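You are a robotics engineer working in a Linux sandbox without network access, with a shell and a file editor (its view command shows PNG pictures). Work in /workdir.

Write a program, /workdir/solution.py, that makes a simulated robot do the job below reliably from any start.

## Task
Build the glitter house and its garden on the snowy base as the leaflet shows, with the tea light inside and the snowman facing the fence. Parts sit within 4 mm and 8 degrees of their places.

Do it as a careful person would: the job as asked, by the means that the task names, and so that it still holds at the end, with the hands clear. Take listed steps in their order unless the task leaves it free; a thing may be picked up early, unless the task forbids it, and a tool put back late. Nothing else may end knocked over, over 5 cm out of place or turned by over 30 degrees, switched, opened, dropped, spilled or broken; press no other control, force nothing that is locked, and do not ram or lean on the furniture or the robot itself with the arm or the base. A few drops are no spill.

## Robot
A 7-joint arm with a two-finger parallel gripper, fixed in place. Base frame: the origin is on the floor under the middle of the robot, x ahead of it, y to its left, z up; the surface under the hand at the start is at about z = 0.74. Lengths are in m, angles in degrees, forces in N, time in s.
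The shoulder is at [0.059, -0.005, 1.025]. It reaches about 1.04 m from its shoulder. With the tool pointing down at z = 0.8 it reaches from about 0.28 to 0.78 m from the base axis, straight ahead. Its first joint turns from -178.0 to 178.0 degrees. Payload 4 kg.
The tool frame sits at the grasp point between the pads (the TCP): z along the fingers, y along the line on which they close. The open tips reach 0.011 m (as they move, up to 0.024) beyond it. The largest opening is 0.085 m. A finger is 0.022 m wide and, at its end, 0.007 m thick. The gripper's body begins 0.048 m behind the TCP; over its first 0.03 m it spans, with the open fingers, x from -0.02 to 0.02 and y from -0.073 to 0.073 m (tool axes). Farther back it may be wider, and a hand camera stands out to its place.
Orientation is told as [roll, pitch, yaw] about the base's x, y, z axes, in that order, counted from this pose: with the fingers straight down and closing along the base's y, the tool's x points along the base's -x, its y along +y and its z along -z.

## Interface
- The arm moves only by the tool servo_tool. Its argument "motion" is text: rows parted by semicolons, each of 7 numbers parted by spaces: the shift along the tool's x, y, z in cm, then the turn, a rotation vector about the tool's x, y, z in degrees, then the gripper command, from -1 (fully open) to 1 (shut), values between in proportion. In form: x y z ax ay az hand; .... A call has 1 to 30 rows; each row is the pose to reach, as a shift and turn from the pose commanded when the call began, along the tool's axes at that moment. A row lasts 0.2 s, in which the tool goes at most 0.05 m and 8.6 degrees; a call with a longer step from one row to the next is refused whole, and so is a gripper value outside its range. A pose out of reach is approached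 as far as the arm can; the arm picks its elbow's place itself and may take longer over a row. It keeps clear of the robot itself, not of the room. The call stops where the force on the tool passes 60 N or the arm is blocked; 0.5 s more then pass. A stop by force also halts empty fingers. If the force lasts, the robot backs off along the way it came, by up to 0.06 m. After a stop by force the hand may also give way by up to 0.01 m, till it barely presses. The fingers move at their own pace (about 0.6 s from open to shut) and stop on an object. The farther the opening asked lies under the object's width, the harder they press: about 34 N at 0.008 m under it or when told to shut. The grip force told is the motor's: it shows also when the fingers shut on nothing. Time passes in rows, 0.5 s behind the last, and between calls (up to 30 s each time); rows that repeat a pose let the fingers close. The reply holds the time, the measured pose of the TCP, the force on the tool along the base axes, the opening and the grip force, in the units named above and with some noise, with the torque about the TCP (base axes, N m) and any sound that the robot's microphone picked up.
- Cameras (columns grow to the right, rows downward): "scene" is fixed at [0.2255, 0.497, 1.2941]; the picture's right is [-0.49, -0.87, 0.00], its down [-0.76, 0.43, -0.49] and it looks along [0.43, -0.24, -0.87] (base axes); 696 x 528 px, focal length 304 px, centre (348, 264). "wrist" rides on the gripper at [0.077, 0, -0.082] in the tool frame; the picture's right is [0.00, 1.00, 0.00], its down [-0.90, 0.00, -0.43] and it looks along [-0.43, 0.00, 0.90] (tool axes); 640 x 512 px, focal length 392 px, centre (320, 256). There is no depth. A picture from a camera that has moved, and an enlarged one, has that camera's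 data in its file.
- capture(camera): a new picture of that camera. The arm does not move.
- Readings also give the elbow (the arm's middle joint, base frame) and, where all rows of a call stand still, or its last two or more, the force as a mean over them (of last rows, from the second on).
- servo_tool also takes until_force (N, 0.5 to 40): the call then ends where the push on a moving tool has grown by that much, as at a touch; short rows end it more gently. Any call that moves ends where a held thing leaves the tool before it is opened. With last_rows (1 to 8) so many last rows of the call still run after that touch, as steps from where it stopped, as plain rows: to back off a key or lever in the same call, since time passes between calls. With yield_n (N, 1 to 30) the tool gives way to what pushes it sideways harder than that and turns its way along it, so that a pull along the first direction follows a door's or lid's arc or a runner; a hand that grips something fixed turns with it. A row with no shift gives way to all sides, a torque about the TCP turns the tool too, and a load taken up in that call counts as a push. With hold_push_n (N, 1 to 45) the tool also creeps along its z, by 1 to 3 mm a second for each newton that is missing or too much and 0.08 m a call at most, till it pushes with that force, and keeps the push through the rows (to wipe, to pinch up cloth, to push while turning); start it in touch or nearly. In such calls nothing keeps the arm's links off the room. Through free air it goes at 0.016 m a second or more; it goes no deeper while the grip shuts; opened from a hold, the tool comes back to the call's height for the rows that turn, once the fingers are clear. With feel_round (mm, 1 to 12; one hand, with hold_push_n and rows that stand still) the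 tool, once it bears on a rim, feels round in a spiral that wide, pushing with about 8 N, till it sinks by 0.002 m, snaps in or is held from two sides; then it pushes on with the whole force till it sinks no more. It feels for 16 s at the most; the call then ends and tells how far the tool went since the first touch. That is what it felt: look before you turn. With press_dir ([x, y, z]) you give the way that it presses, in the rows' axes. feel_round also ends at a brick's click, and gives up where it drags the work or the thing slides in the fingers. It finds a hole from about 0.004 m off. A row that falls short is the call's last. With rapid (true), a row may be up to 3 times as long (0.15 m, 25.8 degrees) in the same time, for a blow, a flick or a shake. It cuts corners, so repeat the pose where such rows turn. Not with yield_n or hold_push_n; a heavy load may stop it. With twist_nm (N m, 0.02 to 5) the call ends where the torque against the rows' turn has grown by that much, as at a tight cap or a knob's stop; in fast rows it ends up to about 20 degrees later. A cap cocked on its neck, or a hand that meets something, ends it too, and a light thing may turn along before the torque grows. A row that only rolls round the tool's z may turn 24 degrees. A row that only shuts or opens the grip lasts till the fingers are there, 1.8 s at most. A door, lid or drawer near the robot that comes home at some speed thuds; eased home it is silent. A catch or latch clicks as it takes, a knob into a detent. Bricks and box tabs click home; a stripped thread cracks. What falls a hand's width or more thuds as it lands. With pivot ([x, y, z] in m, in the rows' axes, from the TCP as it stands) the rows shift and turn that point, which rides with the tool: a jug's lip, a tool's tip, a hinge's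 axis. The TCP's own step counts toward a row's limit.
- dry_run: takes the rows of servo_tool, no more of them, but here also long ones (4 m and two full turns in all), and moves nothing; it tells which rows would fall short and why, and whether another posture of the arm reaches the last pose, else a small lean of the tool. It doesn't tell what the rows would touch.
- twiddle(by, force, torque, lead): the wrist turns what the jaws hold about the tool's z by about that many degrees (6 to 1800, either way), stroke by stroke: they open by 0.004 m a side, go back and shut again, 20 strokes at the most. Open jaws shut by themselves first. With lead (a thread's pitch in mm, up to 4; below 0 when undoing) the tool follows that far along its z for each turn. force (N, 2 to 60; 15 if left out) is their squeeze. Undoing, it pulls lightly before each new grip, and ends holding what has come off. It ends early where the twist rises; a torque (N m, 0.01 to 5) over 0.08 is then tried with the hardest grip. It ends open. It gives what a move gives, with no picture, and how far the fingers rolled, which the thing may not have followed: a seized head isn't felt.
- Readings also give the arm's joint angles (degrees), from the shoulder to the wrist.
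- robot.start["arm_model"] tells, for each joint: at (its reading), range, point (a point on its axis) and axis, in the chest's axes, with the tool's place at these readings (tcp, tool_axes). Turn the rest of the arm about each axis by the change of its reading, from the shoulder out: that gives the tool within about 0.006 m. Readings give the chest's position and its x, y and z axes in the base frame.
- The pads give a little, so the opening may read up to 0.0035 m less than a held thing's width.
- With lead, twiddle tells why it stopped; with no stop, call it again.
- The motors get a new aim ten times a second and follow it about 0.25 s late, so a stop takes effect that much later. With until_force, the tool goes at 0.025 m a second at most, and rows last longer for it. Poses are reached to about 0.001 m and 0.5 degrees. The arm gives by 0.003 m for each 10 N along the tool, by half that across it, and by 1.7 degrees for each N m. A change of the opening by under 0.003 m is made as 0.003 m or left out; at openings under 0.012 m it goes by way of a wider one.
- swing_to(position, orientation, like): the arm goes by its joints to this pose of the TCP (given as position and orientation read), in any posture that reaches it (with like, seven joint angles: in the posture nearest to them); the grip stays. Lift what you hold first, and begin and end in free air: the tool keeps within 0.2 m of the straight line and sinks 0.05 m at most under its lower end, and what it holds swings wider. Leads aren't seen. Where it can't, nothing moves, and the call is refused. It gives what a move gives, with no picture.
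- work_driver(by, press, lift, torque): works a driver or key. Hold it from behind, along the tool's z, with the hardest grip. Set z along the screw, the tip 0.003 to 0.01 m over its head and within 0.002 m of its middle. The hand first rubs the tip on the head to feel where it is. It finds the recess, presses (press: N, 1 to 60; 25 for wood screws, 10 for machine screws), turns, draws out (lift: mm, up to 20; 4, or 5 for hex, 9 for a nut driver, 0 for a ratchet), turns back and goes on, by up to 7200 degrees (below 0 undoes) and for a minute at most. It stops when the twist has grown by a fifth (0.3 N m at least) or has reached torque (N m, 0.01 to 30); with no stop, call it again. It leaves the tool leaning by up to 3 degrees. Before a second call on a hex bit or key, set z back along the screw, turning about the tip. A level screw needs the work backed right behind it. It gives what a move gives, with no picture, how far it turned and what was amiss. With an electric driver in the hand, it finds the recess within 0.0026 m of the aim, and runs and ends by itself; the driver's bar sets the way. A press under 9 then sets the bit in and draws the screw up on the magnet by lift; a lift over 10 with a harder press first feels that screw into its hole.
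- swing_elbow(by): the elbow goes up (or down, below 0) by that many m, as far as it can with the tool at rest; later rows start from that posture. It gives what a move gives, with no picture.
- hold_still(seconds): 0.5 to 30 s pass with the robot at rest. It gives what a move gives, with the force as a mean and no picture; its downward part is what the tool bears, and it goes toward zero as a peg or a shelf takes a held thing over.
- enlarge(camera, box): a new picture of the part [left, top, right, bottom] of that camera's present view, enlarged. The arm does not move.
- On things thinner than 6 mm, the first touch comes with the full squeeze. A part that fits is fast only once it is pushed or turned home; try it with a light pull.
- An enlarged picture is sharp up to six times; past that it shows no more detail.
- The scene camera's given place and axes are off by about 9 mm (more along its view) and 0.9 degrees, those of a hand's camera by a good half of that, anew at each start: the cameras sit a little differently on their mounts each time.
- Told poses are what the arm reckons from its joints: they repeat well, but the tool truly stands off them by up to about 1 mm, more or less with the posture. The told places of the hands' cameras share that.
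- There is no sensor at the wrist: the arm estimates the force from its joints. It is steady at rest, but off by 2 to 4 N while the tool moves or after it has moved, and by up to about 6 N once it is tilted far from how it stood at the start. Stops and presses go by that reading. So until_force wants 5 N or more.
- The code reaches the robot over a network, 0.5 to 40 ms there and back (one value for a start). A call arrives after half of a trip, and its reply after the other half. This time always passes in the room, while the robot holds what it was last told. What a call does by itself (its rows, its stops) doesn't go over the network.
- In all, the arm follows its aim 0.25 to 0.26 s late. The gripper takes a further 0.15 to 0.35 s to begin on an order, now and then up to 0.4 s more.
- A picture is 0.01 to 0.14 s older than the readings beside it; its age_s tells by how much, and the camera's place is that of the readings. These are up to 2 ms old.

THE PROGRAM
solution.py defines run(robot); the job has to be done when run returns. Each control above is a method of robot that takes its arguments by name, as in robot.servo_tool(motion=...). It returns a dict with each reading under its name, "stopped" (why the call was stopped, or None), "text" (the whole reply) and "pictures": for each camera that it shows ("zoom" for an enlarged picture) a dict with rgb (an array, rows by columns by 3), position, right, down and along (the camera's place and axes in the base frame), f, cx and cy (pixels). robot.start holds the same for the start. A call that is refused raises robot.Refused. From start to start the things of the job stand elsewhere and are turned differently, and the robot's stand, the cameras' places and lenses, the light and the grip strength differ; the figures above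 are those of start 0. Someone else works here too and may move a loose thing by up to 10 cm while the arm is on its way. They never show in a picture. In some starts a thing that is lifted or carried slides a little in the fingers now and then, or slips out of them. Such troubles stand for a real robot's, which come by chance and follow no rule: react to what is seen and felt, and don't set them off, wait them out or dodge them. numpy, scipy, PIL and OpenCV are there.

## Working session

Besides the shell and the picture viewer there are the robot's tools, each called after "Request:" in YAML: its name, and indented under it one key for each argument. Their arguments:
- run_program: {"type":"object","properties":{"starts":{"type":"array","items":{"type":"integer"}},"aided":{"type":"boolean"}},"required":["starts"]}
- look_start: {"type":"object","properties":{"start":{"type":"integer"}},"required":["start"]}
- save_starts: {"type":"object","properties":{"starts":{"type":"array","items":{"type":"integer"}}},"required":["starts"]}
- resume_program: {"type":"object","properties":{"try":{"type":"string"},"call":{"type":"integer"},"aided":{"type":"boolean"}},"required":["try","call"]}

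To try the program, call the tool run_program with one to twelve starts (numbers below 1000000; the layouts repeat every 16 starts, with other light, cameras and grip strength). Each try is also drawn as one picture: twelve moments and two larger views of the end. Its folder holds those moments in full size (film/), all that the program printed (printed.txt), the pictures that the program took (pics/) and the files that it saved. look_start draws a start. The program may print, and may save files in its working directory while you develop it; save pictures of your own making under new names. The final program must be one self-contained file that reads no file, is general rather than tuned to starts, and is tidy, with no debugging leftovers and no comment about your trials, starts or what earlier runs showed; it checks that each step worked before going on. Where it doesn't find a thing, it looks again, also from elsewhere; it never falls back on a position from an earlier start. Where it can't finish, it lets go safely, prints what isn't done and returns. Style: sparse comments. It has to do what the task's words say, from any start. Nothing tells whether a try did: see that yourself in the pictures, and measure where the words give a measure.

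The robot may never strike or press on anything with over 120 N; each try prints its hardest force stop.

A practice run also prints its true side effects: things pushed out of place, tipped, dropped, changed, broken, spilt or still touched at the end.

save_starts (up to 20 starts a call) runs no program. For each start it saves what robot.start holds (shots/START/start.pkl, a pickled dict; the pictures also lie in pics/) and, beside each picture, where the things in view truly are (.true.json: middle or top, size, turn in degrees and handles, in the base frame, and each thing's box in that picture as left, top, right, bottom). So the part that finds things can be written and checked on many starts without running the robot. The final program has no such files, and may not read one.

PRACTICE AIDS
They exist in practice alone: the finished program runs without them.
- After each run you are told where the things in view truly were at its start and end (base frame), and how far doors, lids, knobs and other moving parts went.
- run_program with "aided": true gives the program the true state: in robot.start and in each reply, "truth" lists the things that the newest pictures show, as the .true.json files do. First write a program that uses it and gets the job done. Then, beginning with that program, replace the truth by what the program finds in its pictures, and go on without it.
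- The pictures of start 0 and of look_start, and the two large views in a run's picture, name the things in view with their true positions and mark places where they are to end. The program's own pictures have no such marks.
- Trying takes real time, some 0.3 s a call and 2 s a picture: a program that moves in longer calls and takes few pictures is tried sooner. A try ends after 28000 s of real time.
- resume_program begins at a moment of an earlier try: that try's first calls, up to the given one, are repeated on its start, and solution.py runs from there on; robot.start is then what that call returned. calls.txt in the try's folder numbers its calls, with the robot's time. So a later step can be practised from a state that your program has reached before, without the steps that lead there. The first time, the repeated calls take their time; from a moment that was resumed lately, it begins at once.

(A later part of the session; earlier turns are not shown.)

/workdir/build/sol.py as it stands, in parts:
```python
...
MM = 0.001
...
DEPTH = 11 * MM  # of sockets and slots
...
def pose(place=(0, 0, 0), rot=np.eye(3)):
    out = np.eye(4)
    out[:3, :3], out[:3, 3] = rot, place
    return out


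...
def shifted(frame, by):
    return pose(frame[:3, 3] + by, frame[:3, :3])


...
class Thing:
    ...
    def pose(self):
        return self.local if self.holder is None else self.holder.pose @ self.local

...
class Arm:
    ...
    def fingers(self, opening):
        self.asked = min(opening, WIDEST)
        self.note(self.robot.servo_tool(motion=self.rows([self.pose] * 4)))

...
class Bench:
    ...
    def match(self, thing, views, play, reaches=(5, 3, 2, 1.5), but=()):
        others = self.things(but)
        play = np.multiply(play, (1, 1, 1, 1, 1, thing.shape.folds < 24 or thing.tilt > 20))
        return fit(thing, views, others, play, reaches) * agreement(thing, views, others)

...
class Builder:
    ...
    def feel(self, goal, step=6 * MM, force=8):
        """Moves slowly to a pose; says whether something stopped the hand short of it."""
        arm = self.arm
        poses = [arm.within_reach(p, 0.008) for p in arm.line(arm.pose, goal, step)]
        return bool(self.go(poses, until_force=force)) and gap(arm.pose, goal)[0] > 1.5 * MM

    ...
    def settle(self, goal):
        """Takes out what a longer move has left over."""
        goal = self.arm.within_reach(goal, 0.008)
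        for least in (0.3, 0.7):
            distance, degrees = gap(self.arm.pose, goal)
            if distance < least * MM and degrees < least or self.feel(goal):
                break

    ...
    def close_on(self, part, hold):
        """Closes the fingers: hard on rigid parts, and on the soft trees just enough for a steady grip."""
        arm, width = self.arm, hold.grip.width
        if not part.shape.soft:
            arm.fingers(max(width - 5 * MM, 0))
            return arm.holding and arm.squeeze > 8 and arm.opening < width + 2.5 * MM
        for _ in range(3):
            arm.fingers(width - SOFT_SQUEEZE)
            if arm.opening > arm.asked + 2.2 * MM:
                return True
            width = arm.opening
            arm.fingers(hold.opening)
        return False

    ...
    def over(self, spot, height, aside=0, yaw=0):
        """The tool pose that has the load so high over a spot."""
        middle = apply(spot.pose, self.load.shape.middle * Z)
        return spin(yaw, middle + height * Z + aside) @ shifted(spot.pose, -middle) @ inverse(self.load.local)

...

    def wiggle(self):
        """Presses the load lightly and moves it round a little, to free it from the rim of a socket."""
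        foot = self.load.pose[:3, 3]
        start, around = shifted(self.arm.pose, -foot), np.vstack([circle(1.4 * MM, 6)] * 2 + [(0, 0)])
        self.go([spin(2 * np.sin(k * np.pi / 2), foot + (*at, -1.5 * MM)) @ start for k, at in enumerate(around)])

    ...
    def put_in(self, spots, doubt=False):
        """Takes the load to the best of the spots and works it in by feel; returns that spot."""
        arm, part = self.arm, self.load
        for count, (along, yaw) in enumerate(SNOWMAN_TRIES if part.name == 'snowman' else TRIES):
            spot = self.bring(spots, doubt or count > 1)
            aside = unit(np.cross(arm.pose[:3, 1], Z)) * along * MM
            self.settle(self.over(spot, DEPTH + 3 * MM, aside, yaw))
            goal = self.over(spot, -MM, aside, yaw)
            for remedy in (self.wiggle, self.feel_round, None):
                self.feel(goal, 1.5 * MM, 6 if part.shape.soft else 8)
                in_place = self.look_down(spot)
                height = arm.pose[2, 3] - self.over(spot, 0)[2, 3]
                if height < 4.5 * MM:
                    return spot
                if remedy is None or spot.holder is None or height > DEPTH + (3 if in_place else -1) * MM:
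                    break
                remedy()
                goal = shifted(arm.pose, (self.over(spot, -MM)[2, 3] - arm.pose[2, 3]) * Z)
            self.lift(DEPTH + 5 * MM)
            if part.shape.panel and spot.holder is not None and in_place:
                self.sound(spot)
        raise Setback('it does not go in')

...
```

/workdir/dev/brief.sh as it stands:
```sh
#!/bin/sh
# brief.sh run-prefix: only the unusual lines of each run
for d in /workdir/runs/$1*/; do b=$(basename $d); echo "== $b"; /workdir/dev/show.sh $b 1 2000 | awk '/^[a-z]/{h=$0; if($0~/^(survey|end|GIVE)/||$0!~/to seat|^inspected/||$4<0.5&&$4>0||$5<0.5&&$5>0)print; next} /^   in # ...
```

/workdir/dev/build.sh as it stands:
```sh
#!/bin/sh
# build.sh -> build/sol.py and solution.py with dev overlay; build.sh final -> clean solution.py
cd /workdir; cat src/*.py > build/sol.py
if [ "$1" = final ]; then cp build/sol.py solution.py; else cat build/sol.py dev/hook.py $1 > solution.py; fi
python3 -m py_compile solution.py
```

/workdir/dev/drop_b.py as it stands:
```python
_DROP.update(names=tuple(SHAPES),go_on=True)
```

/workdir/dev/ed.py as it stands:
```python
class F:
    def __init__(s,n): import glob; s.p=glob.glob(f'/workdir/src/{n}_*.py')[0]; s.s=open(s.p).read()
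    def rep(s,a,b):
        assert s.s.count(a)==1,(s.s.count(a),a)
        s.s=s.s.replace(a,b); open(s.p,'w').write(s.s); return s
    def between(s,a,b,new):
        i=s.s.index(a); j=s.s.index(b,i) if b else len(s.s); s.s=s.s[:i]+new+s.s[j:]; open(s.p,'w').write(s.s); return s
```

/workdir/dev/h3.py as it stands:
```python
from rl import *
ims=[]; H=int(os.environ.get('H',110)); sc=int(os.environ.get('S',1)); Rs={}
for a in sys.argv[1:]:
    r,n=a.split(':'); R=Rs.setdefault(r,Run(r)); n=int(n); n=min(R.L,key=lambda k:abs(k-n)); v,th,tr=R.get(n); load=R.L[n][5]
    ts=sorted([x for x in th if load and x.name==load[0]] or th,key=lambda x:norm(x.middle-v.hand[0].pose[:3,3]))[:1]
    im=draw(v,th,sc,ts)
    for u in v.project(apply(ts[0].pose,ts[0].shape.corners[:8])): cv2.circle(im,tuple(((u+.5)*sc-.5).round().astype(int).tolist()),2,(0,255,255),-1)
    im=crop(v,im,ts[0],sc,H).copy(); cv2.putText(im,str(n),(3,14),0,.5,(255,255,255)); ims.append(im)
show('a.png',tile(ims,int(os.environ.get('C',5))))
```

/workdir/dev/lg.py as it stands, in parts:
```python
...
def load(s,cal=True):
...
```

```bash
cd /workdir; dev/brief.sh 022 24; cat dev/show.sh
```

```text
== 022_start230
survey #19 20s mount [3.5 -0.9 -6.9] lost [] leaflet True [1.6 -0.7 -0.8] y0.3
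window gable    wiggle #54
low wall #89    wiggle #105
blue tree #1    base? #180 [1.1 -0.5 -0.8] y0.2
present #237    wiggle #255
present #237       #258 STOP stopped in row 2: it sank and bears again, or is held from two sides;  F [0.4 0.8 0.0]
present #237    feel_round #258
snowman #267    wiggle #285
end #371 sim 631s real 653ss
== 022_start231
survey #19 18s mount [1.5 -1.0 4.6] lost [] leaflet True [-0.8 1.0 0.2] y-0.4
blue tree #1    base? #177 [0.0 1.2 0.2] y-0.2
present #230    wiggle #248
end #360 sim 599s real 612ss
== 022_start234
survey #19 20s mount [4.4 2.1 1.4] lost [] leaflet True [1.5 -0.4 0.8] y-0.1
low wall #62    wiggle #81
low wall #62    feel_round #84
low wall #62    in #86 lean 11 off 4.0 1.2
green tree #    confirm fails present #240 0.00
green tree #    search #264 q 0.71 at [313 -14 14] [1.1 -0.1 0.8] y0.5
present #266    wiggle #284
present #266       #287 STOP stopped in row 2: it sank and bears again, or is held from two sides;  F [-1.1 0.9 0.7]
present #266    feel_round #287
present #266    in #289 lean 1 off 2.8 0.9
snowman #296    wiggle #314
end #403 sim 708s real 709ss
== 022_start237
survey #46 25s mount [-3.0 -5.8 9.4] lost [] leaflet True [-0.2 0.3 -1.2] y0.4
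door gable #140 q 0.47 to seat [-0.3 -0.1 -0.7] y0.1
door gable #    confirm fails roof #162 0.01
door gable #    search #180 q 0.92 at [247 98 34] [-0.4 0.4 -1.2] y0.3
blue tree #2    base? #224 [-1.4 0.4 -1.2] y-0.4
present #278    wiggle #296
snowman #305    base? #323 [-0.3 0.2 -1.2] y0.4
end #409 sim 698s real 679ss
== 022_start238
survey #19 20s mount [-3.7 -1.0 -3.1] lost [] leaflet True [-0.1 -0.3 -0.5]
low wall #67    wiggle #84
blue tree #1    base? #178 [0.2 -0.2 -0.5] y-0.1
present #231    confirm fails present #234 0.00
present #231    confirm fails present #238 0.00
present #231    search #257 q 0.83 at [322 75 14] [-0.1 -0.8 -0.5] y0.3
present #259    wiggle #277
end #399 sim 686s real 662ss
== 022_start239
survey #19 19s mount [-0.7 -5.2 -8.6] lost [] leaflet True [-0.1 1.1 -0.5] y-0.2
tea light #2    in #34 lean 10 off 3.2 0.1
blue tree #1    load #174 s 0.73/0.82 moved [-0.4 -0.1 -9.3] [-0.1 0.1 -0.0] err [0.6 0.4 -10.0] t2.3/2
blue tree #1    load #177 s 0.72/0.76 moved [0.1 -0.1 -3.7] [-0.0 -0.1 -0.0] err [0.1 0.1 -13.1] t0.2/0
blue tree #1    load #181 s 0.87/0.87 moved [0.4 -0.1 9.1] [-0.1 -0.2 -0.0] err [-0.5 0.0 -3.9] t0.5/0
blue tree #1    wiggle #182
end #368 sim 610s real 616ss
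#!/bin/sh
# show.sh run [from] [n]: compact dev log
grep -v 'touch F\|moved \[-\?[012]\.. -\?[01]\.. -\?[012]\..\] \[-\?[012]\.. -\?[012]\.. -\?[012]\..\]\|!move\|^     find\|close True\|sits True' /workdir/runs/$1/dev.txt | sed 's/ yaw / y/; s/ tilt / t/; s/ y0.0//; s/ t0.0\/0//; s/ t=[0-9]*//; s/ lean 0 / /; s/  to/ to/; s/ cpu [0-9]*//; s/the hand has no room or reach to take it/no room/; /it slipped out/d; s/ grip \[[^]]*\]//' | uniq | cut -c1-150 | tail -n +${2:-1} | head -n ${3:-100}
```

View /workdir/runs/022_start238/film.png

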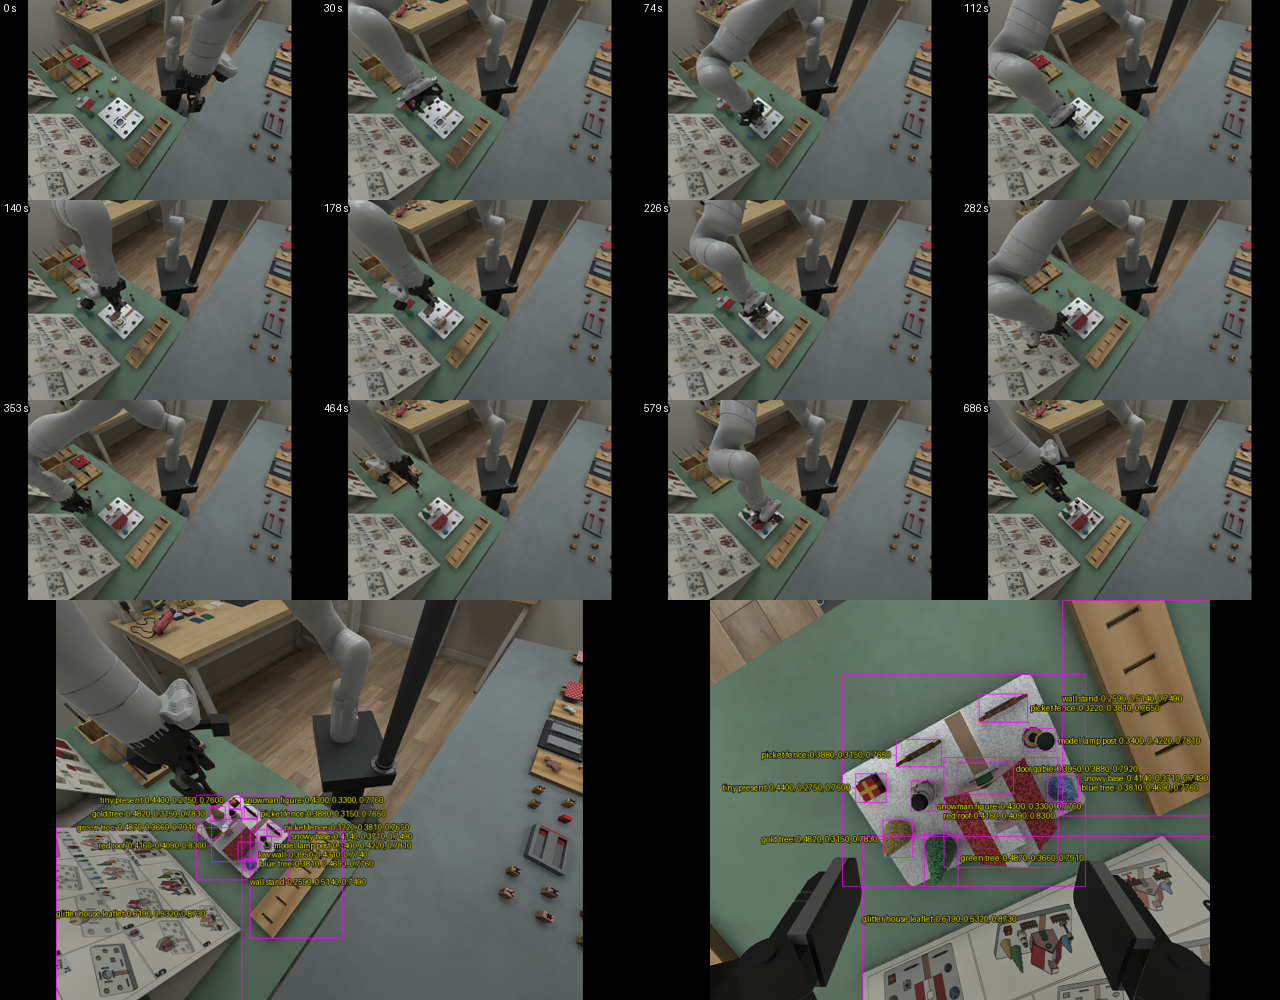

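```bash
cd /workdir/dev; sed -n '/^blue tree/,/^gold tree/p' ../runs/022_start239/dev.txt | cut -c1-140; sed -n '/^tea light/,/^window/p' ../runs/022_start239/dev.txt | cut -c1-140; sed -n '/^low wall #62/,/^door/p' ../runs/022_start234/dev.txt | cut -c1-140; S=2 H=80 C=4 python3 h3.py 022_start239:174 022_start239:177 022_start239:181 022_start239:185
```

```text
blue tree #165 t=284 q 0.85 lean 30  to seat [0.3 0.9 -0.1] yaw 0.0 tilt 0.0/0
   close True q 0.80 15.6/18.8/19.0 5.4N [0.3 1.1 -1.1] yaw 0.0 tilt 0.0/0
   load #174 s 0.73/0.82 moved [-0.4 -0.1 -9.3] [-0.1 0.1 -0.0] err [0.6 0.4 -10.0] yaw 0.0 tilt 2.3/2
   load #177 s 0.72/0.76 moved [0.1 -0.1 -3.7] [-0.0 -0.1 -0.0] err [0.1 0.1 -13.1] yaw 0.0 tilt 0.2/0
   load #181 s 0.87/0.87 moved [0.4 -0.1 9.1] [-0.1 -0.2 -0.0] err [-0.5 0.0 -3.9] yaw 0.0 tilt 0.5/0
   wiggle #182
   load #184 s 0.87/0.89 moved [-0.6 0.1 -0.3] [0.0 0.3 -0.0] err [-0.0 0.1 -5.0] yaw 0.0 tilt 0.3/2
   in #184 lean 30 off 2.3 0.3
   sits True q 0.83 [-0.4 0.8 0.9] yaw 0.0 tilt 0.0/0
gold tree #192 t=327 q 0.88 lean 10  to seat [0.8 1.3 -0.6] yaw 0.0 tilt 0.0/0
tea light #22 t=60 q 0.76 lean 10  to seat [-0.1 0.9 -0.6] yaw 0.0 tilt 0.0/0
   close True q 0.74 32.0/36.4/37.0 8.3N [-0.4 -0.1 -0.6] yaw 0.0 tilt 0.0/0
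   load #31 s 0.73/0.73 moved [-0.0 -0.5 0.0] [-0.1 -0.0 -0.0] err [-0.1 0.2 -0.6] yaw 0.0 tilt 0.5/1
   load #34 s 0.48/0.48 moved [0.1 -0.2 2.3] [-0.0 0.2 0.0] err [0.6 1.0 1.1] yaw 0.0 tilt 0.1/7
   in #34 lean 10 off 3.2 0.1
   sits True q 0.84 [0.0 0.9 0.4] yaw 0.0 tilt 0.0/0
window gable #41 t=88 q 0.89 lean 20  to seat [0.5 0.7 -0.1] yaw -0.1 tilt 0.0/0
low wall #62 t=116 q 0.72 lean 10  to seat [0.8 -1.0 1.2] yaw -0.2 tilt 0.0/0
   close True q 0.74 0.0/2.7/3.0 23.8N [0.7 -1.0 1.2] yaw -0.0 tilt 0.0/0
   load #73 s 0.87/0.87 moved [-0.1 0.4 -0.0] [0.1 0.0 0.0] err [-0.3 -0.8 0.5] yaw 0.3 tilt 0.2/1
   load #76 s 0.72/0.72 moved [-0.2 -0.8 0.0] [-0.4 0.1 0.4] err [-1.2 -0.5 0.8] yaw 0.5 tilt 0.3/1
      #79 touch F [0.2 1.4 1.6]
   load #80 s 0.80/0.80 moved [-0.0 -0.2 -0.0] [-0.3 -0.0 0.0] err [-1.2 -0.4 1.1] yaw 0.1 tilt 0.5/1
   wiggle #81
      #82 touch F [-0.3 0.1 2.3]
   load #83 s 0.92/0.92 moved [-0.0 0.1 -0.0] [-0.0 0.0 0.0] err [-0.2 -0.9 0.4] yaw -0.1 tilt 0.4/1
   feel_round #84
   load #86 s 0.70/0.70 moved [0.0 0.0 0.0] [0.0 -0.0 0.0] err [-1.6 0.1 -0.2] yaw 1.0 tilt 1.2/4
   in #86 lean 11 off 4.0 1.2
   sits True q 0.73 [1.8 0.1 0.2] yaw 0.6 tilt 0.0/0
low wall #93 t=175 q 0.67 lean 0  to seat [1.4 -0.7 1.2] yaw -0.2 tilt 0.0/0
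   close True q 0.70 0.0/2.7/3.0 24.2N [0.2 -0.3 1.2] yaw -0.3 tilt 0.0/0
   load #104 s 0.80/0.80 moved [-0.1 0.2 -0.0] [-0.0 0.0 -0.1] err [0.4 -0.9 1.2] yaw 0.3 tilt 0.1/1
   load #108 s 0.68/0.68 moved [-0.0 -0.3 -0.0] [-0.1 -0.0 0.2] err [-0.2 0.3 0.3] yaw -0.1 tilt 0.3/1
   load #111 s 0.88/0.88 moved [-0.0 0.1 0.0] [0.1 0.0 -0.0] err [0.2 -0.5 0.4] yaw -0.2 tilt 0.1/0
   in #111 lean 0 off 0.9 0.3
   sits True q 0.73 [1.2 -0.8 1.2] yaw -0.4 tilt 0.0/0
door gable #119 t=217 q 0.50 lean 20  to seat [1.9 0.4 1.2] yaw -0.1 tilt 0.0/0
```

View /workdir/pics/a.png

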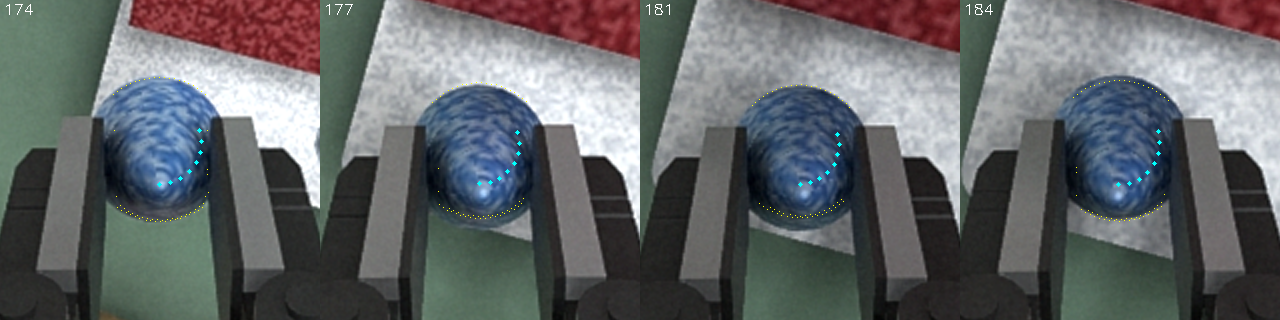

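```bash
cd /workdir; for n in 'tea light' roof present snowman 'lamp post' 'blue tree' 'green tree' fence; do echo -n "$n: "; cat runs/019*/dev.txt runs/020*/dev.txt runs/022*/dev.txt | awk -v n="$n" '/^[a-z]/{c=index($0,n)==1} c&&/close/{printf "%s ",$6}' | tr -d N; echo; done;  cat runs/019*/dev.txt runs/020*/dev.txt runs/022*/dev.txt | grep -c 'close False'; python3 - <<'E'
import re,glob,collections,numpy as np
Q=collections.defaultdict(lambda:collections.defaultdict(list))
for f in glob.glob('/workdir/runs/019*/dev.txt')+glob.glob('/workdir/runs/02[02]*/dev.txt'):
    for l in open(f):
        m=re.match(r'([a-z ]+) #\d+ t=\d+ q ([\d.]+)',l)
        if m: n=m[1]; Q[n]['hover'].append(float(m[2]))
        m=re.match(r'   (close|sits) True q ([\d.]+)',l)
        if m: Q[n][m[1]].append(float(m[2]))
        m=re.match(r'   load #\d+ s ([\d.]+)',l)
        if m: Q[n]['load'].append(float(m[1]))
for n,q in Q.items(): print(n,*[f'{k} {np.sort(v)[:3]} med {np.median(v):.2f};' for k,v in q.items()])
E
```

```text
tea light: 16.0 19.5 10.2 21.1 9.3 9.8 13.2 13.6 13.6 9.8 16.7 11.1 10.9 9.8 10.4 8.3 
roof: 24.5 25.7 11.6 27.2 14.7 14.9 20.5 21.3 17.5 12.0 26.9 15.9 17.1 15.4 13.2 12.2 
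present: 19.9 23.9 20.5 25.6 18.9 17.6 20.3 20.1 17.5 21.1 21.9 20.9 17.4 17.5 22.2 18.1 
snowman: 15.7 19.8 9.9 21.8 12.3 11.9 17.2 13.8 16.9 10.3 17.4 11.1 14.0 12.1 12.1 10.0 
lamp post: 19.6 22.2 20.6 23.5 18.2 16.2 18.4 17.4 15.9 20.6 18.0 20.6 15.7 19.4 21.8 17.7 
blue tree: 8.8 11.1 8.2 15.9 6.8 8.7 9.8 9.2 9.9 8.2 9.2 7.9 7.8 8.1 7.8 5.4 
green tree: 9.8 14.4 8.7 14.9 8.5 8.0 11.1 11.1 8.8 9.5 8.9 12.0 8.8 8.0 9.4 9.1 7.6 
fence: 35.7 35.5 35.2 36.0 23.7 36.4 20.6 16.0 21.4 39.8 19.1 20.3 17.8 25.8 20.2 29.7 20.7 30.3 17.3 24.8 20.3 16.2 17.4 39.7 20.1 16.1 19.3 24.2 17.9 21.2 20.9 17.1 18.3 19.7 
0
tea light hover [0.64 0.67 0.68] med 0.75; close [0.67 0.68 0.68] med 0.75; load [0.48 0.56 0.63] med 0.70; sits [0.7  0.71 0.72] med 0.73;
window gable hover [0.65 0.77 0.79] med 0.80; close [0.65 0.72 0.73] med 0.79; load [0.85 0.86 0.88] med 0.93; sits [0.82 0.82 0.82] med 0.85;
low wall hover [0.6  0.61 0.62] med 0.71; close [0.7  0.7  0.71] med 0.76; load [0.68 0.7  0.72] med 0.91; sits [0.72 0.73 0.73] med 0.77;
door gable hover [0.45 0.46 0.47] med 0.57; close [0.44 0.47 0.47] med 0.52; load [0.57 0.58 0.62] med 0.84; sits [0.53 0.59 0.63] med 0.67;
roof hover [0.9  0.91 0.93] med 0.94; close [0.83 0.85 0.85] med 0.89; load [0.88 0.88 0.88] med 0.96; sits [0.87 0.88 0.89] med 0.91;
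blue tree hover [0.82 0.84 0.85] med 0.86; close [0.65 0.7  0.71] med 0.74; load [0.28 0.32 0.43] med 0.71; sits [0.72 0.73 0.76] med 0.82;
gold tree hover [0.68 0.74 0.76] med 0.86; close [0.52 0.59 0.62] med 0.68; load [0.54 0.55 0.56] med 0.67; sits [0.82 0.84 0.84] med 0.85;
green tree hover [0.75 0.83 0.86] med 0.88; close [0.66 0.71 0.74] med 0.79; load [0.4  0.42 0.5 ] med 0.77; sits [0.47 0.58 0.61] med 0.72;
present hover [0.71 0.72 0.76] med 0.78; close [0.6  0.65 0.66] med 0.73; load [0.89 0.89 0.9 ] med 0.93; sits [0.72 0.73 0.73] med 0.79;
snowman hover [0.56 0.62 0.63] med 0.69; close [0.44 0.48 0.49] med 0.58; load [0.   0.   0.47] med 0.70; sits [0.66 0.66 0.67] med 0.70;
lamp post hover [0.78 0.8  0.8 ] med 0.83; close [0.68 0.77 0.78] med 0.81; load [0.74 0.86 0.87] med 0.95; sits [0.75 0.76 0.76] med 0.84;
fence hover [0.47 0.48 0.49] med 0.68; close [0.45 0.45 0.47] med 0.61; load [0.78 0.78 0.79] med 0.91; sits [0.57 0.59 0.59] med 0.70;
```

```bash
cd /workdir/dev; cat > /tmp/e.py <<'E'
import sys; sys.path.insert(0,'/workdir/dev')
from ed import F
F('g').rep("arm.holding and arm.squeeze > 8 and arm.opening","arm.holding and arm.squeeze > 3 and arm.opening").rep('''            self.settle(self.over(spot, DEPTH + 3 * MM, aside, yaw))
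            goal = self.over(spot, -MM, aside, yaw)
            for remedy in (self.wiggle, self.feel_round, None):
                self.feel(goal, 1.5 * MM, 6 if part.shape.soft else 8)
''','''            start = self.over(spot, DEPTH + 3 * MM, aside, yaw)
            self.settle(start)
            for remedy in (self.wiggle, self.feel_round, None):
                self.press_down(start, spot)
''').rep('''                goal = shifted(arm.pose, (self.over(spot, -MM)[2, 3] - arm.pose[2, 3]) * Z)
''','''                start = arm.pose
''').rep('''    def wiggle(self):''','''    def press_down(self, start, spot):
        """Lowers the load until it bears, however far it may have slid in the fingers."""
        lowest = min(self.over(spot, 0)[2, 3], (spot.pose @ self.hold.tool)[2, 3]) - MM
        self.feel(shifted(start, (lowest - start[2, 3]) * Z), 1.5 * MM, 6 if self.load.shape.soft else 8)

    def wiggle(self):''')
E
python3 /tmp/e.py; ./build.sh dev/drop_b.py; awk 'length>120{print FILENAME": "FNR": "length}' ../src/*.py; python3 -m pyflakes ../build/sol.py 2>&1 | head
```

```text
../src/a_kit.py: 272: 121
../src/d_match.py: 75: 121
../src/d_match.py: 126: 133
../src/d_match.py: 205: 128
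../src/f_plan.py: 48: 121
python3.13: No module named pyflakes
```

Request:
run_program:
  starts: [224,227,233,236]
  aided: true

```text
start 224: the program ran to its end; ended at 1864 s after 926 calls; force stops 0; side effects: none; picture: runs/023_start224/film.png
truly, at the start (base frame, m): snowy base middle [0.491, 0.458, 0.749], turned -41.0 degrees; picket fence middle [0.192, 0.49, 0.765], turned -43.0 degrees; picket fence middle [0.223, 0.524, 0.765], turned -43.0 degrees; low wall middle [0.255, 0.557, 0.774], turned -43.0 degrees; low wall middle [0.286, 0.591, 0.774], turned -43.0 degrees; door gable middle [0.318, 0.624, 0.792], turned -43.0 degrees; window gable middle [0.349, 0.658, 0.792], turned -43.0 degrees; battery tea light middle [0.281, 0.404, 0.76], turned -148.0 degrees; green tree middle [0.489, 0.164, 0.785], turned -125.0 degrees; gold tree middle [0.663, 0.22, 0.777], turned -135.0 degrees; blue tree middle [0.357, 0.43, 0.77], turned 43.0 degrees; snowman figure middle [0.645, 0.376, 0.77], turned 165.0 degrees; model lamp post middle [0.39, 0.242, 0.775], turned -78.0 degrees; tiny present middle [0.449, 0.295, 0.754], turned 55.0 degrees; red roof middle [0.693, 0.308, 0.774], turned -54.0 degrees; white snowman panel middle [0.674, -0.004, 0.793], turned -45.0 degrees
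truly, at the end (base frame, m): snowy base middle [0.491, 0.456, 0.749], turned -40.0 degrees; picket fence middle [0.47, 0.398, 0.765], turned 139.0 degrees; picket fence middle [0.399, 0.459, 0.765], turned -40.0 degrees; low wall middle [0.467, 0.514, 0.774], turned 50.0 degrees; door gable middle [0.471, 0.471, 0.792], turned 140.0 degrees; green tree middle [0.565, 0.456, 0.791], turned 174.0 degrees; gold tree middle [0.563, 0.405, 0.783], turned 169.0 degrees; blue tree middle [0.451, 0.551, 0.776], turned -10.0 degrees; snowman figure middle [0.51, 0.417, 0.776], turned -41.0 degrees; model lamp post middle [0.414, 0.501, 0.781], turned -121.0 degrees; tiny present middle [0.525, 0.362, 0.76], turned 140.0 degrees; red roof middle [0.491, 0.495, 0.83], turned -40.0 degrees; glitter house leaflet middle [0.632, 0.59, 0.873], turned -45.0 degrees; wall stand middle [0.27, 0.573, 0.749], turned -43.0 degrees
low wall: it slipped out of the fingers
low wall: it slipped out of the fingers
door gable: it slipped out of the fingers
roof: it slipped out of the fingers
blue tree: it slipped out of the fingers
gold tree: it slipped out of the fingers
green tree: it slipped out of the fingers
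green tree: it slipped out of the fingers
green tree: it slipped out of the fingers
present: it slipped out of the fingers
snowman: it slipped out of the fingers
lamp post: it slipped out of the fingers
fence: it slipped out of the fingers
fence: it slipped out of the fingers
The house and its garden are built.

start 227: the program ran to its end; ended at 3117 s after 1393 calls; force stops 0; side effects: none; picture: runs/023_start227/film.png
truly, at the start (base frame, m): snowy base middle [0.518, 0.397, 0.749], turned -43.0 degrees; picket fence middle [0.277, 0.4, 0.765], turned -39.0 degrees; picket fence middle [0.306, 0.436, 0.765], turned -39.0 degrees; low wall middle [0.335, 0.471, 0.774], turned -39.0 degrees; low wall middle [0.364, 0.507, 0.774], turned -39.0 degrees; door gable middle [0.394, 0.543, 0.792], turned -39.0 degrees; window gable middle [0.423, 0.578, 0.792], turned -39.0 degrees; battery tea light middle [0.351, 0.289, 0.76], turned -79.0 degrees; green tree middle [0.574, 0.088, 0.785], turned 111.0 degrees; gold tree middle [0.579, 0.005, 0.777], turned 110.0 degrees; blue tree middle [0.518, 0.188, 0.77], turned 165.0 degrees; snowman figure middle [0.515, 0.105, 0.77], turned 144.0 degrees; model lamp post middle [0.623, 0.052, 0.775], turned -88.0 degrees; tiny present middle [0.857, 0.269, 0.754], turned -133.0 degrees; red roof middle [0.66, 0.242, 0.774], turned -150.0 degrees; white snowman panel middle [0.71, -0.04, 0.793], turned -45.0 degrees
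truly, at the end (base frame, m): snowy base middle [0.523, 0.419, 0.749], turned -50.0 degrees; picket fence middle [0.494, 0.365, 0.765], turned 130.0 degrees; picket fence middle [0.432, 0.437, 0.765], turned -50.0 degrees; low wall middle [0.548, 0.434, 0.774], turned 40.0 degrees; low wall middle [0.495, 0.491, 0.762], turned -156.0 degrees; door gable middle [0.505, 0.431, 0.795], turned 131.0 degrees; window gable middle [0.487, 0.485, 0.759], turned -27.0 degrees; battery tea light middle [0.529, 0.456, 0.766], turned -124.0 degrees; green tree middle [0.597, 0.408, 0.791], turned 140.0 degrees; gold tree middle [0.586, 0.357, 0.783], turned 58.0 degrees; blue tree middle [0.643, 0.418, 0.75], turned -103.0 degrees; snowman figure middle [0.535, 0.378, 0.776], turned -50.0 degrees; model lamp post middle [0.456, 0.522, 0.749], turned 132.0 degrees; tiny present middle [0.541, 0.321, 0.76], turned 130.0 degrees; red roof middle [0.66, 0.242, 0.774], turned -150.0 degrees; glitter house leaflet middle [0.684, 0.54, 0.873], turned -43.0 degrees
hold of it
window gable: the fingers did not get hold of it
window gable: the fingers did not get hold of it
window gable: the fingers did not get hold of it
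window gable: the fingers did not get hold of it
window gable: the fingers did not get hold of it
window gable: the fingers did not get hold of it
low wall: it slipped out of the fingers
low wall: it was not found
tea light: stopped in row 4: the arm was blocked (hand on something outside); the commanded pose is now the measured one
tea light: the hand has no room or reach to take it
tea light: the hand has no room or reach to take it
tea light: the hand has no room or reach to take it
tea light: the hand has no room or reach to take it
tea light: the hand has no room or reach to take it
tea light: the hand has no room or reach to take it
tea light: the hand has no room or reach to take it
door gable: it slipped out of the fingers
door gable: the fingers met something on the way down
door gable: the fingers met something on the way down
door gable: the fingers did not get hold of it
door gable: the fingers did not get hold of it
blue tree: it slipped out of the fingers
low wall: the hand has no room or reach to take it
low wall: the hand has no room or reach to take it
low wall: the hand has no room or reach to take it
low wall: the hand has no room or reach to take it
low wall: the hand has no room or reach to take it
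low wall: the hand has no room or reach to take it
low wall: the hand has no room or reach to take it
low wall: the hand has no room or reach to take it
blue tree: it slipped out of the fingers
blue tree: it slipped out of the fingers
blue tree: the hand has no room or reach to take it
blue tree: the hand has no room or reach to take it
blue tree: the hand has no room or reach to take it
blue tree: the hand has no room or reach to take it
blue tree: the hand has no room or reach to take it
gold tree: it slipped out of the fingers
green tree: it slipped out of the fingers
present: it slipped out of the fingers
snowman: it slipped out of the fingers
lamp post: it slipped out of the fingers
lamp post: the hand has no room or reach to take it
lamp post: the hand has no room or reach to take it
lamp post: the hand has no room or reach to take it
lamp post: the hand has no room or reach to take it
lamp post: the hand has no room or reach to take it
fence: it slipped out of the fingers
fence: it slipped out of the fingers
fence: the arm fell short of a pose
The house and its garden are built.

start 233: the program ran to its end; ended at 2275 s after 1114 calls; force stops 0; side effects: none; picture: runs/023_start233/film.png
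truly, at the start (base frame, m): snowy base middle [0.585, 0.162, 0.749], turned -2.0 degrees; picket fence middle [0.479, 0.326, 0.765], turned -80.0 degrees; picket fence middle [0.524, 0.334, 0.765], turned -80.0 degrees; low wall middle [0.569, 0.342, 0.774], turned -80.0 degrees; low wall middle [0.615, 0.35, 0.774], turned -80.0 degrees; door gable middle [0.66, 0.359, 0.792], turned -80.0 degrees; window gable middle [0.705, 0.367, 0.792], turned -80.0 degrees; battery tea light middle [0.564, -0.141, 0.76], turned -1.0 degrees; green tree middle [0.525, -0.206, 0.785], turned -41.0 degrees; gold tree middle [0.555, -0.028, 0.777], turned 115.0 degrees; blue tree middle [0.653, -0.212, 0.77], turned -36.0 degrees; snowman figure middle [0.654, -0.128, 0.77], turned -36.0 degrees; model lamp post middle [0.659, -0.033, 0.775], turned 170.0 degrees; tiny present middle [0.44, -0.211, 0.754], turned 52.0 degrees; red roof middle [0.752, -0.162, 0.774], turned -77.0 degrees; teal forest panel middle [0.539, -0.33, 0.793], turned -90.0 degrees
truly, at the end (base frame, m): snowy base middle [0.583, 0.161, 0.749], turned 0.0 degrees; picket fence middle [0.606, 0.103, 0.765], turned 0.0 degrees; picket fence middle [0.512, 0.103, 0.765], turned 0.0 degrees; window gable middle [0.558, 0.219, 0.792], turned 0.0 degrees; green tree middle [0.639, 0.209, 0.791], turned -40.0 degrees; gold tree middle [0.671, 0.169, 0.783], turned 128.0 degrees; blue tree middle [0.491, 0.206, 0.776], turned -116.0 degrees; snowman figure middle [0.623, 0.143, 0.776], turned 2.0 degrees; model lamp post middle [0.495, 0.144, 0.781], turned -175.0 degrees; tiny present middle [0.669, 0.111, 0.76], turned 0.0 degrees; red roof middle [0.558, 0.189, 0.83], turned -180.0 degrees; wall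 stand middle [0.599, 0.341, 0.749], turned -81.0 degrees; glitter house leaflet middle [0.854, 0.143, 0.873], turned -91.0 degrees
tea light: it slipped out of the fingers
tea light: it is not between the fingers
low wall: it slipped out of the fingers
low wall: it slipped out of the fingers
door gable: it slipped out of the fingers
door gable: the fingers did not get hold of it
door gable: the fingers did not get hold of it
roof: it slipped out of the fingers
blue tree: it slipped out of the fingers
gold tree: it slipped out of the fingers
green tree: it slipped out of the fingers
present: it slipped out of the fingers
snowman: it slipped out of the fingers
lamp post: it slipped out of the fingers
fence: it slipped out of the fingers
fence: it slipped out of the fingers
The house and its garden are built.

start 236: the program ran to its end; ended at 2265 s after 1055 calls; force stops 0; side effects: none; picture: runs/023_start236/film.png
truly, at the start (base frame, m): snowy base middle [0.349, 0.395, 0.749], turned 133.0 degrees; picket fence middle [0.174, 0.521, 0.765], turned -52.0 degrees; low wall middle [0.21, 0.549, 0.774], turned -52.0 degrees; low wall middle [0.246, 0.577, 0.774], turned -52.0 degrees; door gable middle [0.283, 0.606, 0.792], turned -52.0 degrees; window gable middle [0.319, 0.634, 0.792], turned -52.0 degrees; battery tea light middle [0.559, 0.415, 0.76], turned -54.0 degrees; green tree middle [0.49, 0.287, 0.785], turned 60.0 degrees; gold tree middle [0.687, 0.265, 0.777], turned 152.0 degrees; blue tree middle [0.425, 0.234, 0.77], turned -42.0 degrees; snowman figure middle [0.482, 0.163, 0.77], turned -4.0 degrees; model lamp post middle [0.524, 0.251, 0.775], turned 68.0 degrees; tiny present middle [0.577, 0.165, 0.754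], turned 157.0 degrees; red roof middle [0.598, 0.323, 0.774], turned -48.0 degrees; glitter house leaflet middle [0.596, 0.625, 0.873], turned -45.0 degrees; teal forest panel middle [0.686, 0.078, 0.793], turned -45.0 degrees
truly, at the end (base frame, m): snowy base middle [0.348, 0.394, 0.749], turned 134.0 degrees; picket fence middle [0.374, 0.45, 0.765], turned -46.0 degrees; picket fence middle [0.289, 0.467, 0.776], turned -54.0 degrees; low wall middle [0.324, 0.378, 0.774], turned 44.0 degrees; low wall middle [0.366, 0.335, 0.774], turned -136.0 degrees; door gable middle [0.344, 0.584, 0.753], turned -57.0 degrees; window gable middle [0.323, 0.336, 0.792], turned 134.0 degrees; battery tea light middle [0.345, 0.356, 0.766], turned -37.0 degrees; green tree middle [0.274, 0.401, 0.791], turned 176.0 degrees; gold tree middle [0.281, 0.452, 0.783], turned -168.0 degrees; blue tree middle [0.378, 0.296, 0.776], turned -30.0 degrees; snowman figure middle [0.333, 0.435, 0.776], turned 133.0 degrees; model lamp post middle [0.42, 0.342, 0.781], turned 84.0 degrees; tiny present middle [0.324, 0.491, 0.76], turned -136.0 degrees; red roof middle [0.598, 0.323, 0.774], turned -48.0 degrees; wall stand middle [0.224, 0.561, 0.749], turned -51.0 degrees
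tea light: it slipped out of the fingers
low wall: it slipped out of the fingers
low wall: it slipped out of the fingers
door gable: it slipped out of the fingers
door gable: the fingers did not get hold of it
door gable: the fingers did not get hold of it
door gable: the fingers did not get hold of it
door gable: the fingers did not get hold of it
door gable: the fingers did not get hold of it
door gable: the fingers did not get hold of it
door gable: the fingers did not get hold of it
blue tree: it slipped out of the fingers
gold tree: it slipped out of the fingers
green tree: it slipped out of the fingers
snowman: it slipped out of the fingers
fence: it slipped out of the fingers
fence: the hand has no room or reach to take it
fence: the hand has no room or reach to take it
fence: the hand has no room or reach to take it
fence: the hand has no room or reach to take it
fence: the hand has no room or reach to take it
fence: the hand has no room or reach to take it
fence: the hand has no room or reach to take it
fence: it slipped out of the fingers
fence: it was not found
The house and its garden are built.
```

```bash
cd /workdir; sed -n '/^door gable/,/^blue tree/p' runs/023_start236/dev.txt | grep -v '!move\|touch F' | cut -c1-150 | head -60; echo ======; sed -n '/^door gable/,/^roof/p' runs/023_start233/dev.txt | grep -v '!move\|touch F' | cut -c1-150 | head -50
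```

```text
door gable #355 t=723 q 0.52 lean 0  to seat [-0.5 0.4 2.0] yaw 0.5 tilt 0.0/0
   close True q 0.51 0.0/2.7/3.0 25.8N [0.7 0.2 1.0] yaw -0.5 tilt 0.0/1
   DROP #365 at [160 -80 214]
   !put_in: it slipped out of the fingers
     find door gable #377 2s 0.00 
     find door gable #377 10s 0.63 [-0.9 -0.6 2.6] yaw 0.0 tilt 93.8/93
     find door gable #386 8s 0.63 [-0.5 -0.6 3.6] yaw 0.0 tilt 93.3/93
   search #386 cpu 21 q 0.63 at [139 -129 15] [-0.5 -0.6 3.6] yaw 0.0 tilt 93.3/93
door gable #389 t=809 q 0.69 lean 31  to stand [1.6 -0.5 3.6] yaw 0.0 tilt 93.3/93
   close False q 0.69 59.0/59.1/64.0 0.0N [3.1 -1.0 3.6] yaw 0.0 tilt 93.3/93
door gable #398 t=818 q 0.68 lean 31  to stand [1.5 -0.4 3.6] yaw 0.0 tilt 93.3/93
   close False q 0.74 59.0/59.7/64.0 1.0N [2.8 -1.0 2.6] yaw 0.0 tilt 93.3/93
door gable #406 t=827 q 0.65 lean 31  to stand [1.0 0.3 3.6] yaw 0.0 tilt 93.3/93
      #412 STOP stopped in row 4: the held thing left the tool; the commanded pose is  F [2.2 1.0 -0.9]
   close False q 0.75 59.0/59.7/64.0 0.4N [3.1 -3.6 1.6] yaw 0.0 tilt 93.3/92
door gable #415 t=836 q 0.66 lean 31  to stand [0.3 -0.2 2.6] yaw 0.0 tilt 93.3/93
      #420 STOP stopped in row 2: the held thing left the tool; the commanded pose is  F [1.0 1.5 0.4]
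   close False q 0.73 59.0/56.1/64.0 0.1N [-1.5 2.9 2.6] yaw 0.0 tilt 93.3/91
door gable #425 t=846 q 0.64 lean 31  to stand [1.4 -0.3 3.6] yaw 0.0 tilt 93.3/92
   close False q 0.72 59.0/59.1/64.0 0.0N [3.1 -1.1 3.6] yaw 0.0 tilt 93.3/92
door gable #434 t=855 q 0.68 lean 31  to stand [1.5 -0.5 3.6] yaw 0.0 tilt 93.3/92
   close False q 0.72 59.0/59.7/64.0 0.1N [-0.0 2.9 3.6] yaw 0.0 tilt 93.3/90
door gable #444 t=865 q 0.59 lean 31  to stand [2.7 0.0 3.6] yaw 0.0 tilt 93.3/92
   close False q 0.61 59.0/59.7/64.0 0.1N [3.0 -0.2 3.6] yaw 0.0 tilt 93.3/92
GIVE UP the door gable could not be put in place
blue tree #454 t=879 q 0.88 lean 0  to seat [-0.3 -0.1 2.0] yaw 0.0 tilt 0.0/0
======
door gable #265 t=563 q 0.69 lean 10  to seat [0.1 0.7 0.4] yaw 0.6 tilt 0.0/0
   close True q 0.68 0.0/2.9/3.0 22.9N [0.0 0.7 0.4] yaw -0.5 tilt 0.0/0
   DROP #274 at [46 150 213]
   !put_in: it slipped out of the fingers
     find door gable #285 1s 0.72 [0.3 0.6 1.5] yaw 0.0 tilt 92.1/90
     find door gable #295 9s 0.71 [0.2 0.6 1.3] yaw 0.0 tilt 91.8/90
   search #295 cpu 12 q 0.71 at [12 160 22] [0.2 0.6 1.3] yaw 0.0 tilt 91.8/90
door gable #298 t=638 q 0.72 lean 42  to stand [0.8 0.2 1.3] yaw 0.0 tilt 91.8/90
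      #305 STOP stopped in row 4: the held thing left the tool; the commanded pose is  F [3.4 -1.2 2.9]
   close False q 0.73 59.0/55.7/64.0 1.5N [-2.1 3.1 1.3] yaw 0.0 tilt 91.8/90
door gable #312 t=660 q 0.51 lean 42  to stand [0.0 0.4 1.3] yaw 0.0 tilt 91.8/90
      #319 STOP stopped in row 3: the held thing left the tool; the commanded pose is  F [4.5 -1.8 3.1]
   close False q 0.43 59.0/55.7/64.0 1.2N [-2.2 3.1 1.3] yaw 0.0 tilt 91.8/90
door gable #325 t=678 q 0.73 lean 42  to stand [0.2 -0.2 1.3] yaw 0.0 tilt 91.8/90
   close True q 0.68 59.0/63.6/64.0 18.5N [0.2 -0.3 1.3] yaw 0.0 tilt 91.8/90
   load #337 s 0.92/0.93 moved [0.9 0.3 0.2] [-0.0 0.1 -0.1] err [0.2 1.1 0.4] yaw 2.6 tilt 0.2/2
   load #341 s 0.91/0.91 moved [0.0 -0.2 -0.2] [0.0 -0.0 -0.2] err [-0.2 1.1 0.8] yaw 2.6 tilt 0.2/2
   load #344 s 0.90/0.91 moved [0.1 0.2 -0.3] [-0.0 -0.0 -0.1] err [-0.2 1.4 0.9] yaw 2.0 tilt 0.2/2
   wiggle #345
   load #347 s 0.90/0.91 moved [0.0 0.2 0.0] [0.1 0.1 -0.1] err [-0.1 1.1 0.1] yaw 2.7 tilt 0.4/0
      #348 STOP stopped in row 2: it sank and bears again, or is held from two sides;  F [3.9 -2.0 2.7]
   feel_round #348
   load #350 s 0.92/0.92 moved [-0.0 -0.3 0.3] [-0.0 -0.1 -0.2] err [-0.2 0.6 -0.0] yaw 1.9 tilt 1.4/4
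   in #350 lean 51 off 3.5 2.1
   confirm fails door gable #357 0.10
     find door gable #366 0s 0.80 [0.2 3.5 -0.6] yaw 179.9 tilt 0.0/4
     find door gable #376 0s 0.76 [0.2 3.5 -0.6] yaw 179.9 tilt 0.0/4
   amiss ['window gable']
     find window gable #366 0s 0.76 [0.2 0.2 -0.3] yaw -0.1 tilt 4.9/5
   search #376 cpu 3 q 0.76 at [-72 -58 52] [0.2 3.5 -0.6] yaw 179.9 tilt 0.0/4
   confirm fails door gable #379 0.13
     find door gable #389 0s 0.80 [0.2 3.4 -0.6] yaw 179.9 tilt 0.0/4
     find door gable #399 0s 0.78 [0.2 3.4 -0.6] yaw 179.9 tilt 0.0/4
   amiss ['fence']
     find fence #389 2s 0.60 [0.5 0.5 -0.1] yaw 0.4 tilt 0.0/0
   search #399 cpu 5 q 0.78 at [-72 -58 52] [0.2 3.4 -0.6] yaw 179.9 tilt 0.0/4
door gable #402 t=846 q 0.13 lean 0  to seat [0.2 1.3 -0.6] yaw -179.8 tilt 0.0/4
   close True q 0.18 0.0/2.9/3.0 22.8N [0.8 0.4 -0.6] yaw -179.8 tilt 0.0/0
   load #410 s 0.93/0.93 moved [0.0 -0.3 0.0] [-0.2 -0.0 0.1] err [0.4 0.5 0.2] yaw 179.7 tilt 0.1/0
   load #413 s 0.90/0.90 moved [0.0 -0.1 0.0] [0.0 -0.0 0.1] err [0.6 0.7 0.0] yaw -179.5 tilt 0.1/0
   load #417 s 0.91/0.91 moved [0.1 0.3 0.0] [0.0 -0.0 -0.1] err [0.7 0.1 0.6] yaw -180.0 tilt 0.1/0
   in #417 lean 0 off 0.5 0.2
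   sits True q 0.74 [0.7 0.6 0.4] yaw -179.8 tilt 0.0/0
   amiss ['window gable']
     find window gable #445 0s 0.78 [1.2 0.5 0.4] yaw 0.2 tilt 0.0/0
     find window gable #456 0s 0.81 [1.2 0.5 0.4] yaw 0.2 tilt 0.0/0
   search #456 cpu 3 q 0.81 at [-25 58 52] [1.2 0.5 0.4] yaw 0.2 tilt 0.0/0
inspected #456
roof #459 t=960 q 0.95 lean 10  to seat [0.1 -0.2 -0.1] yaw -0.3 tilt 0.0/0
```

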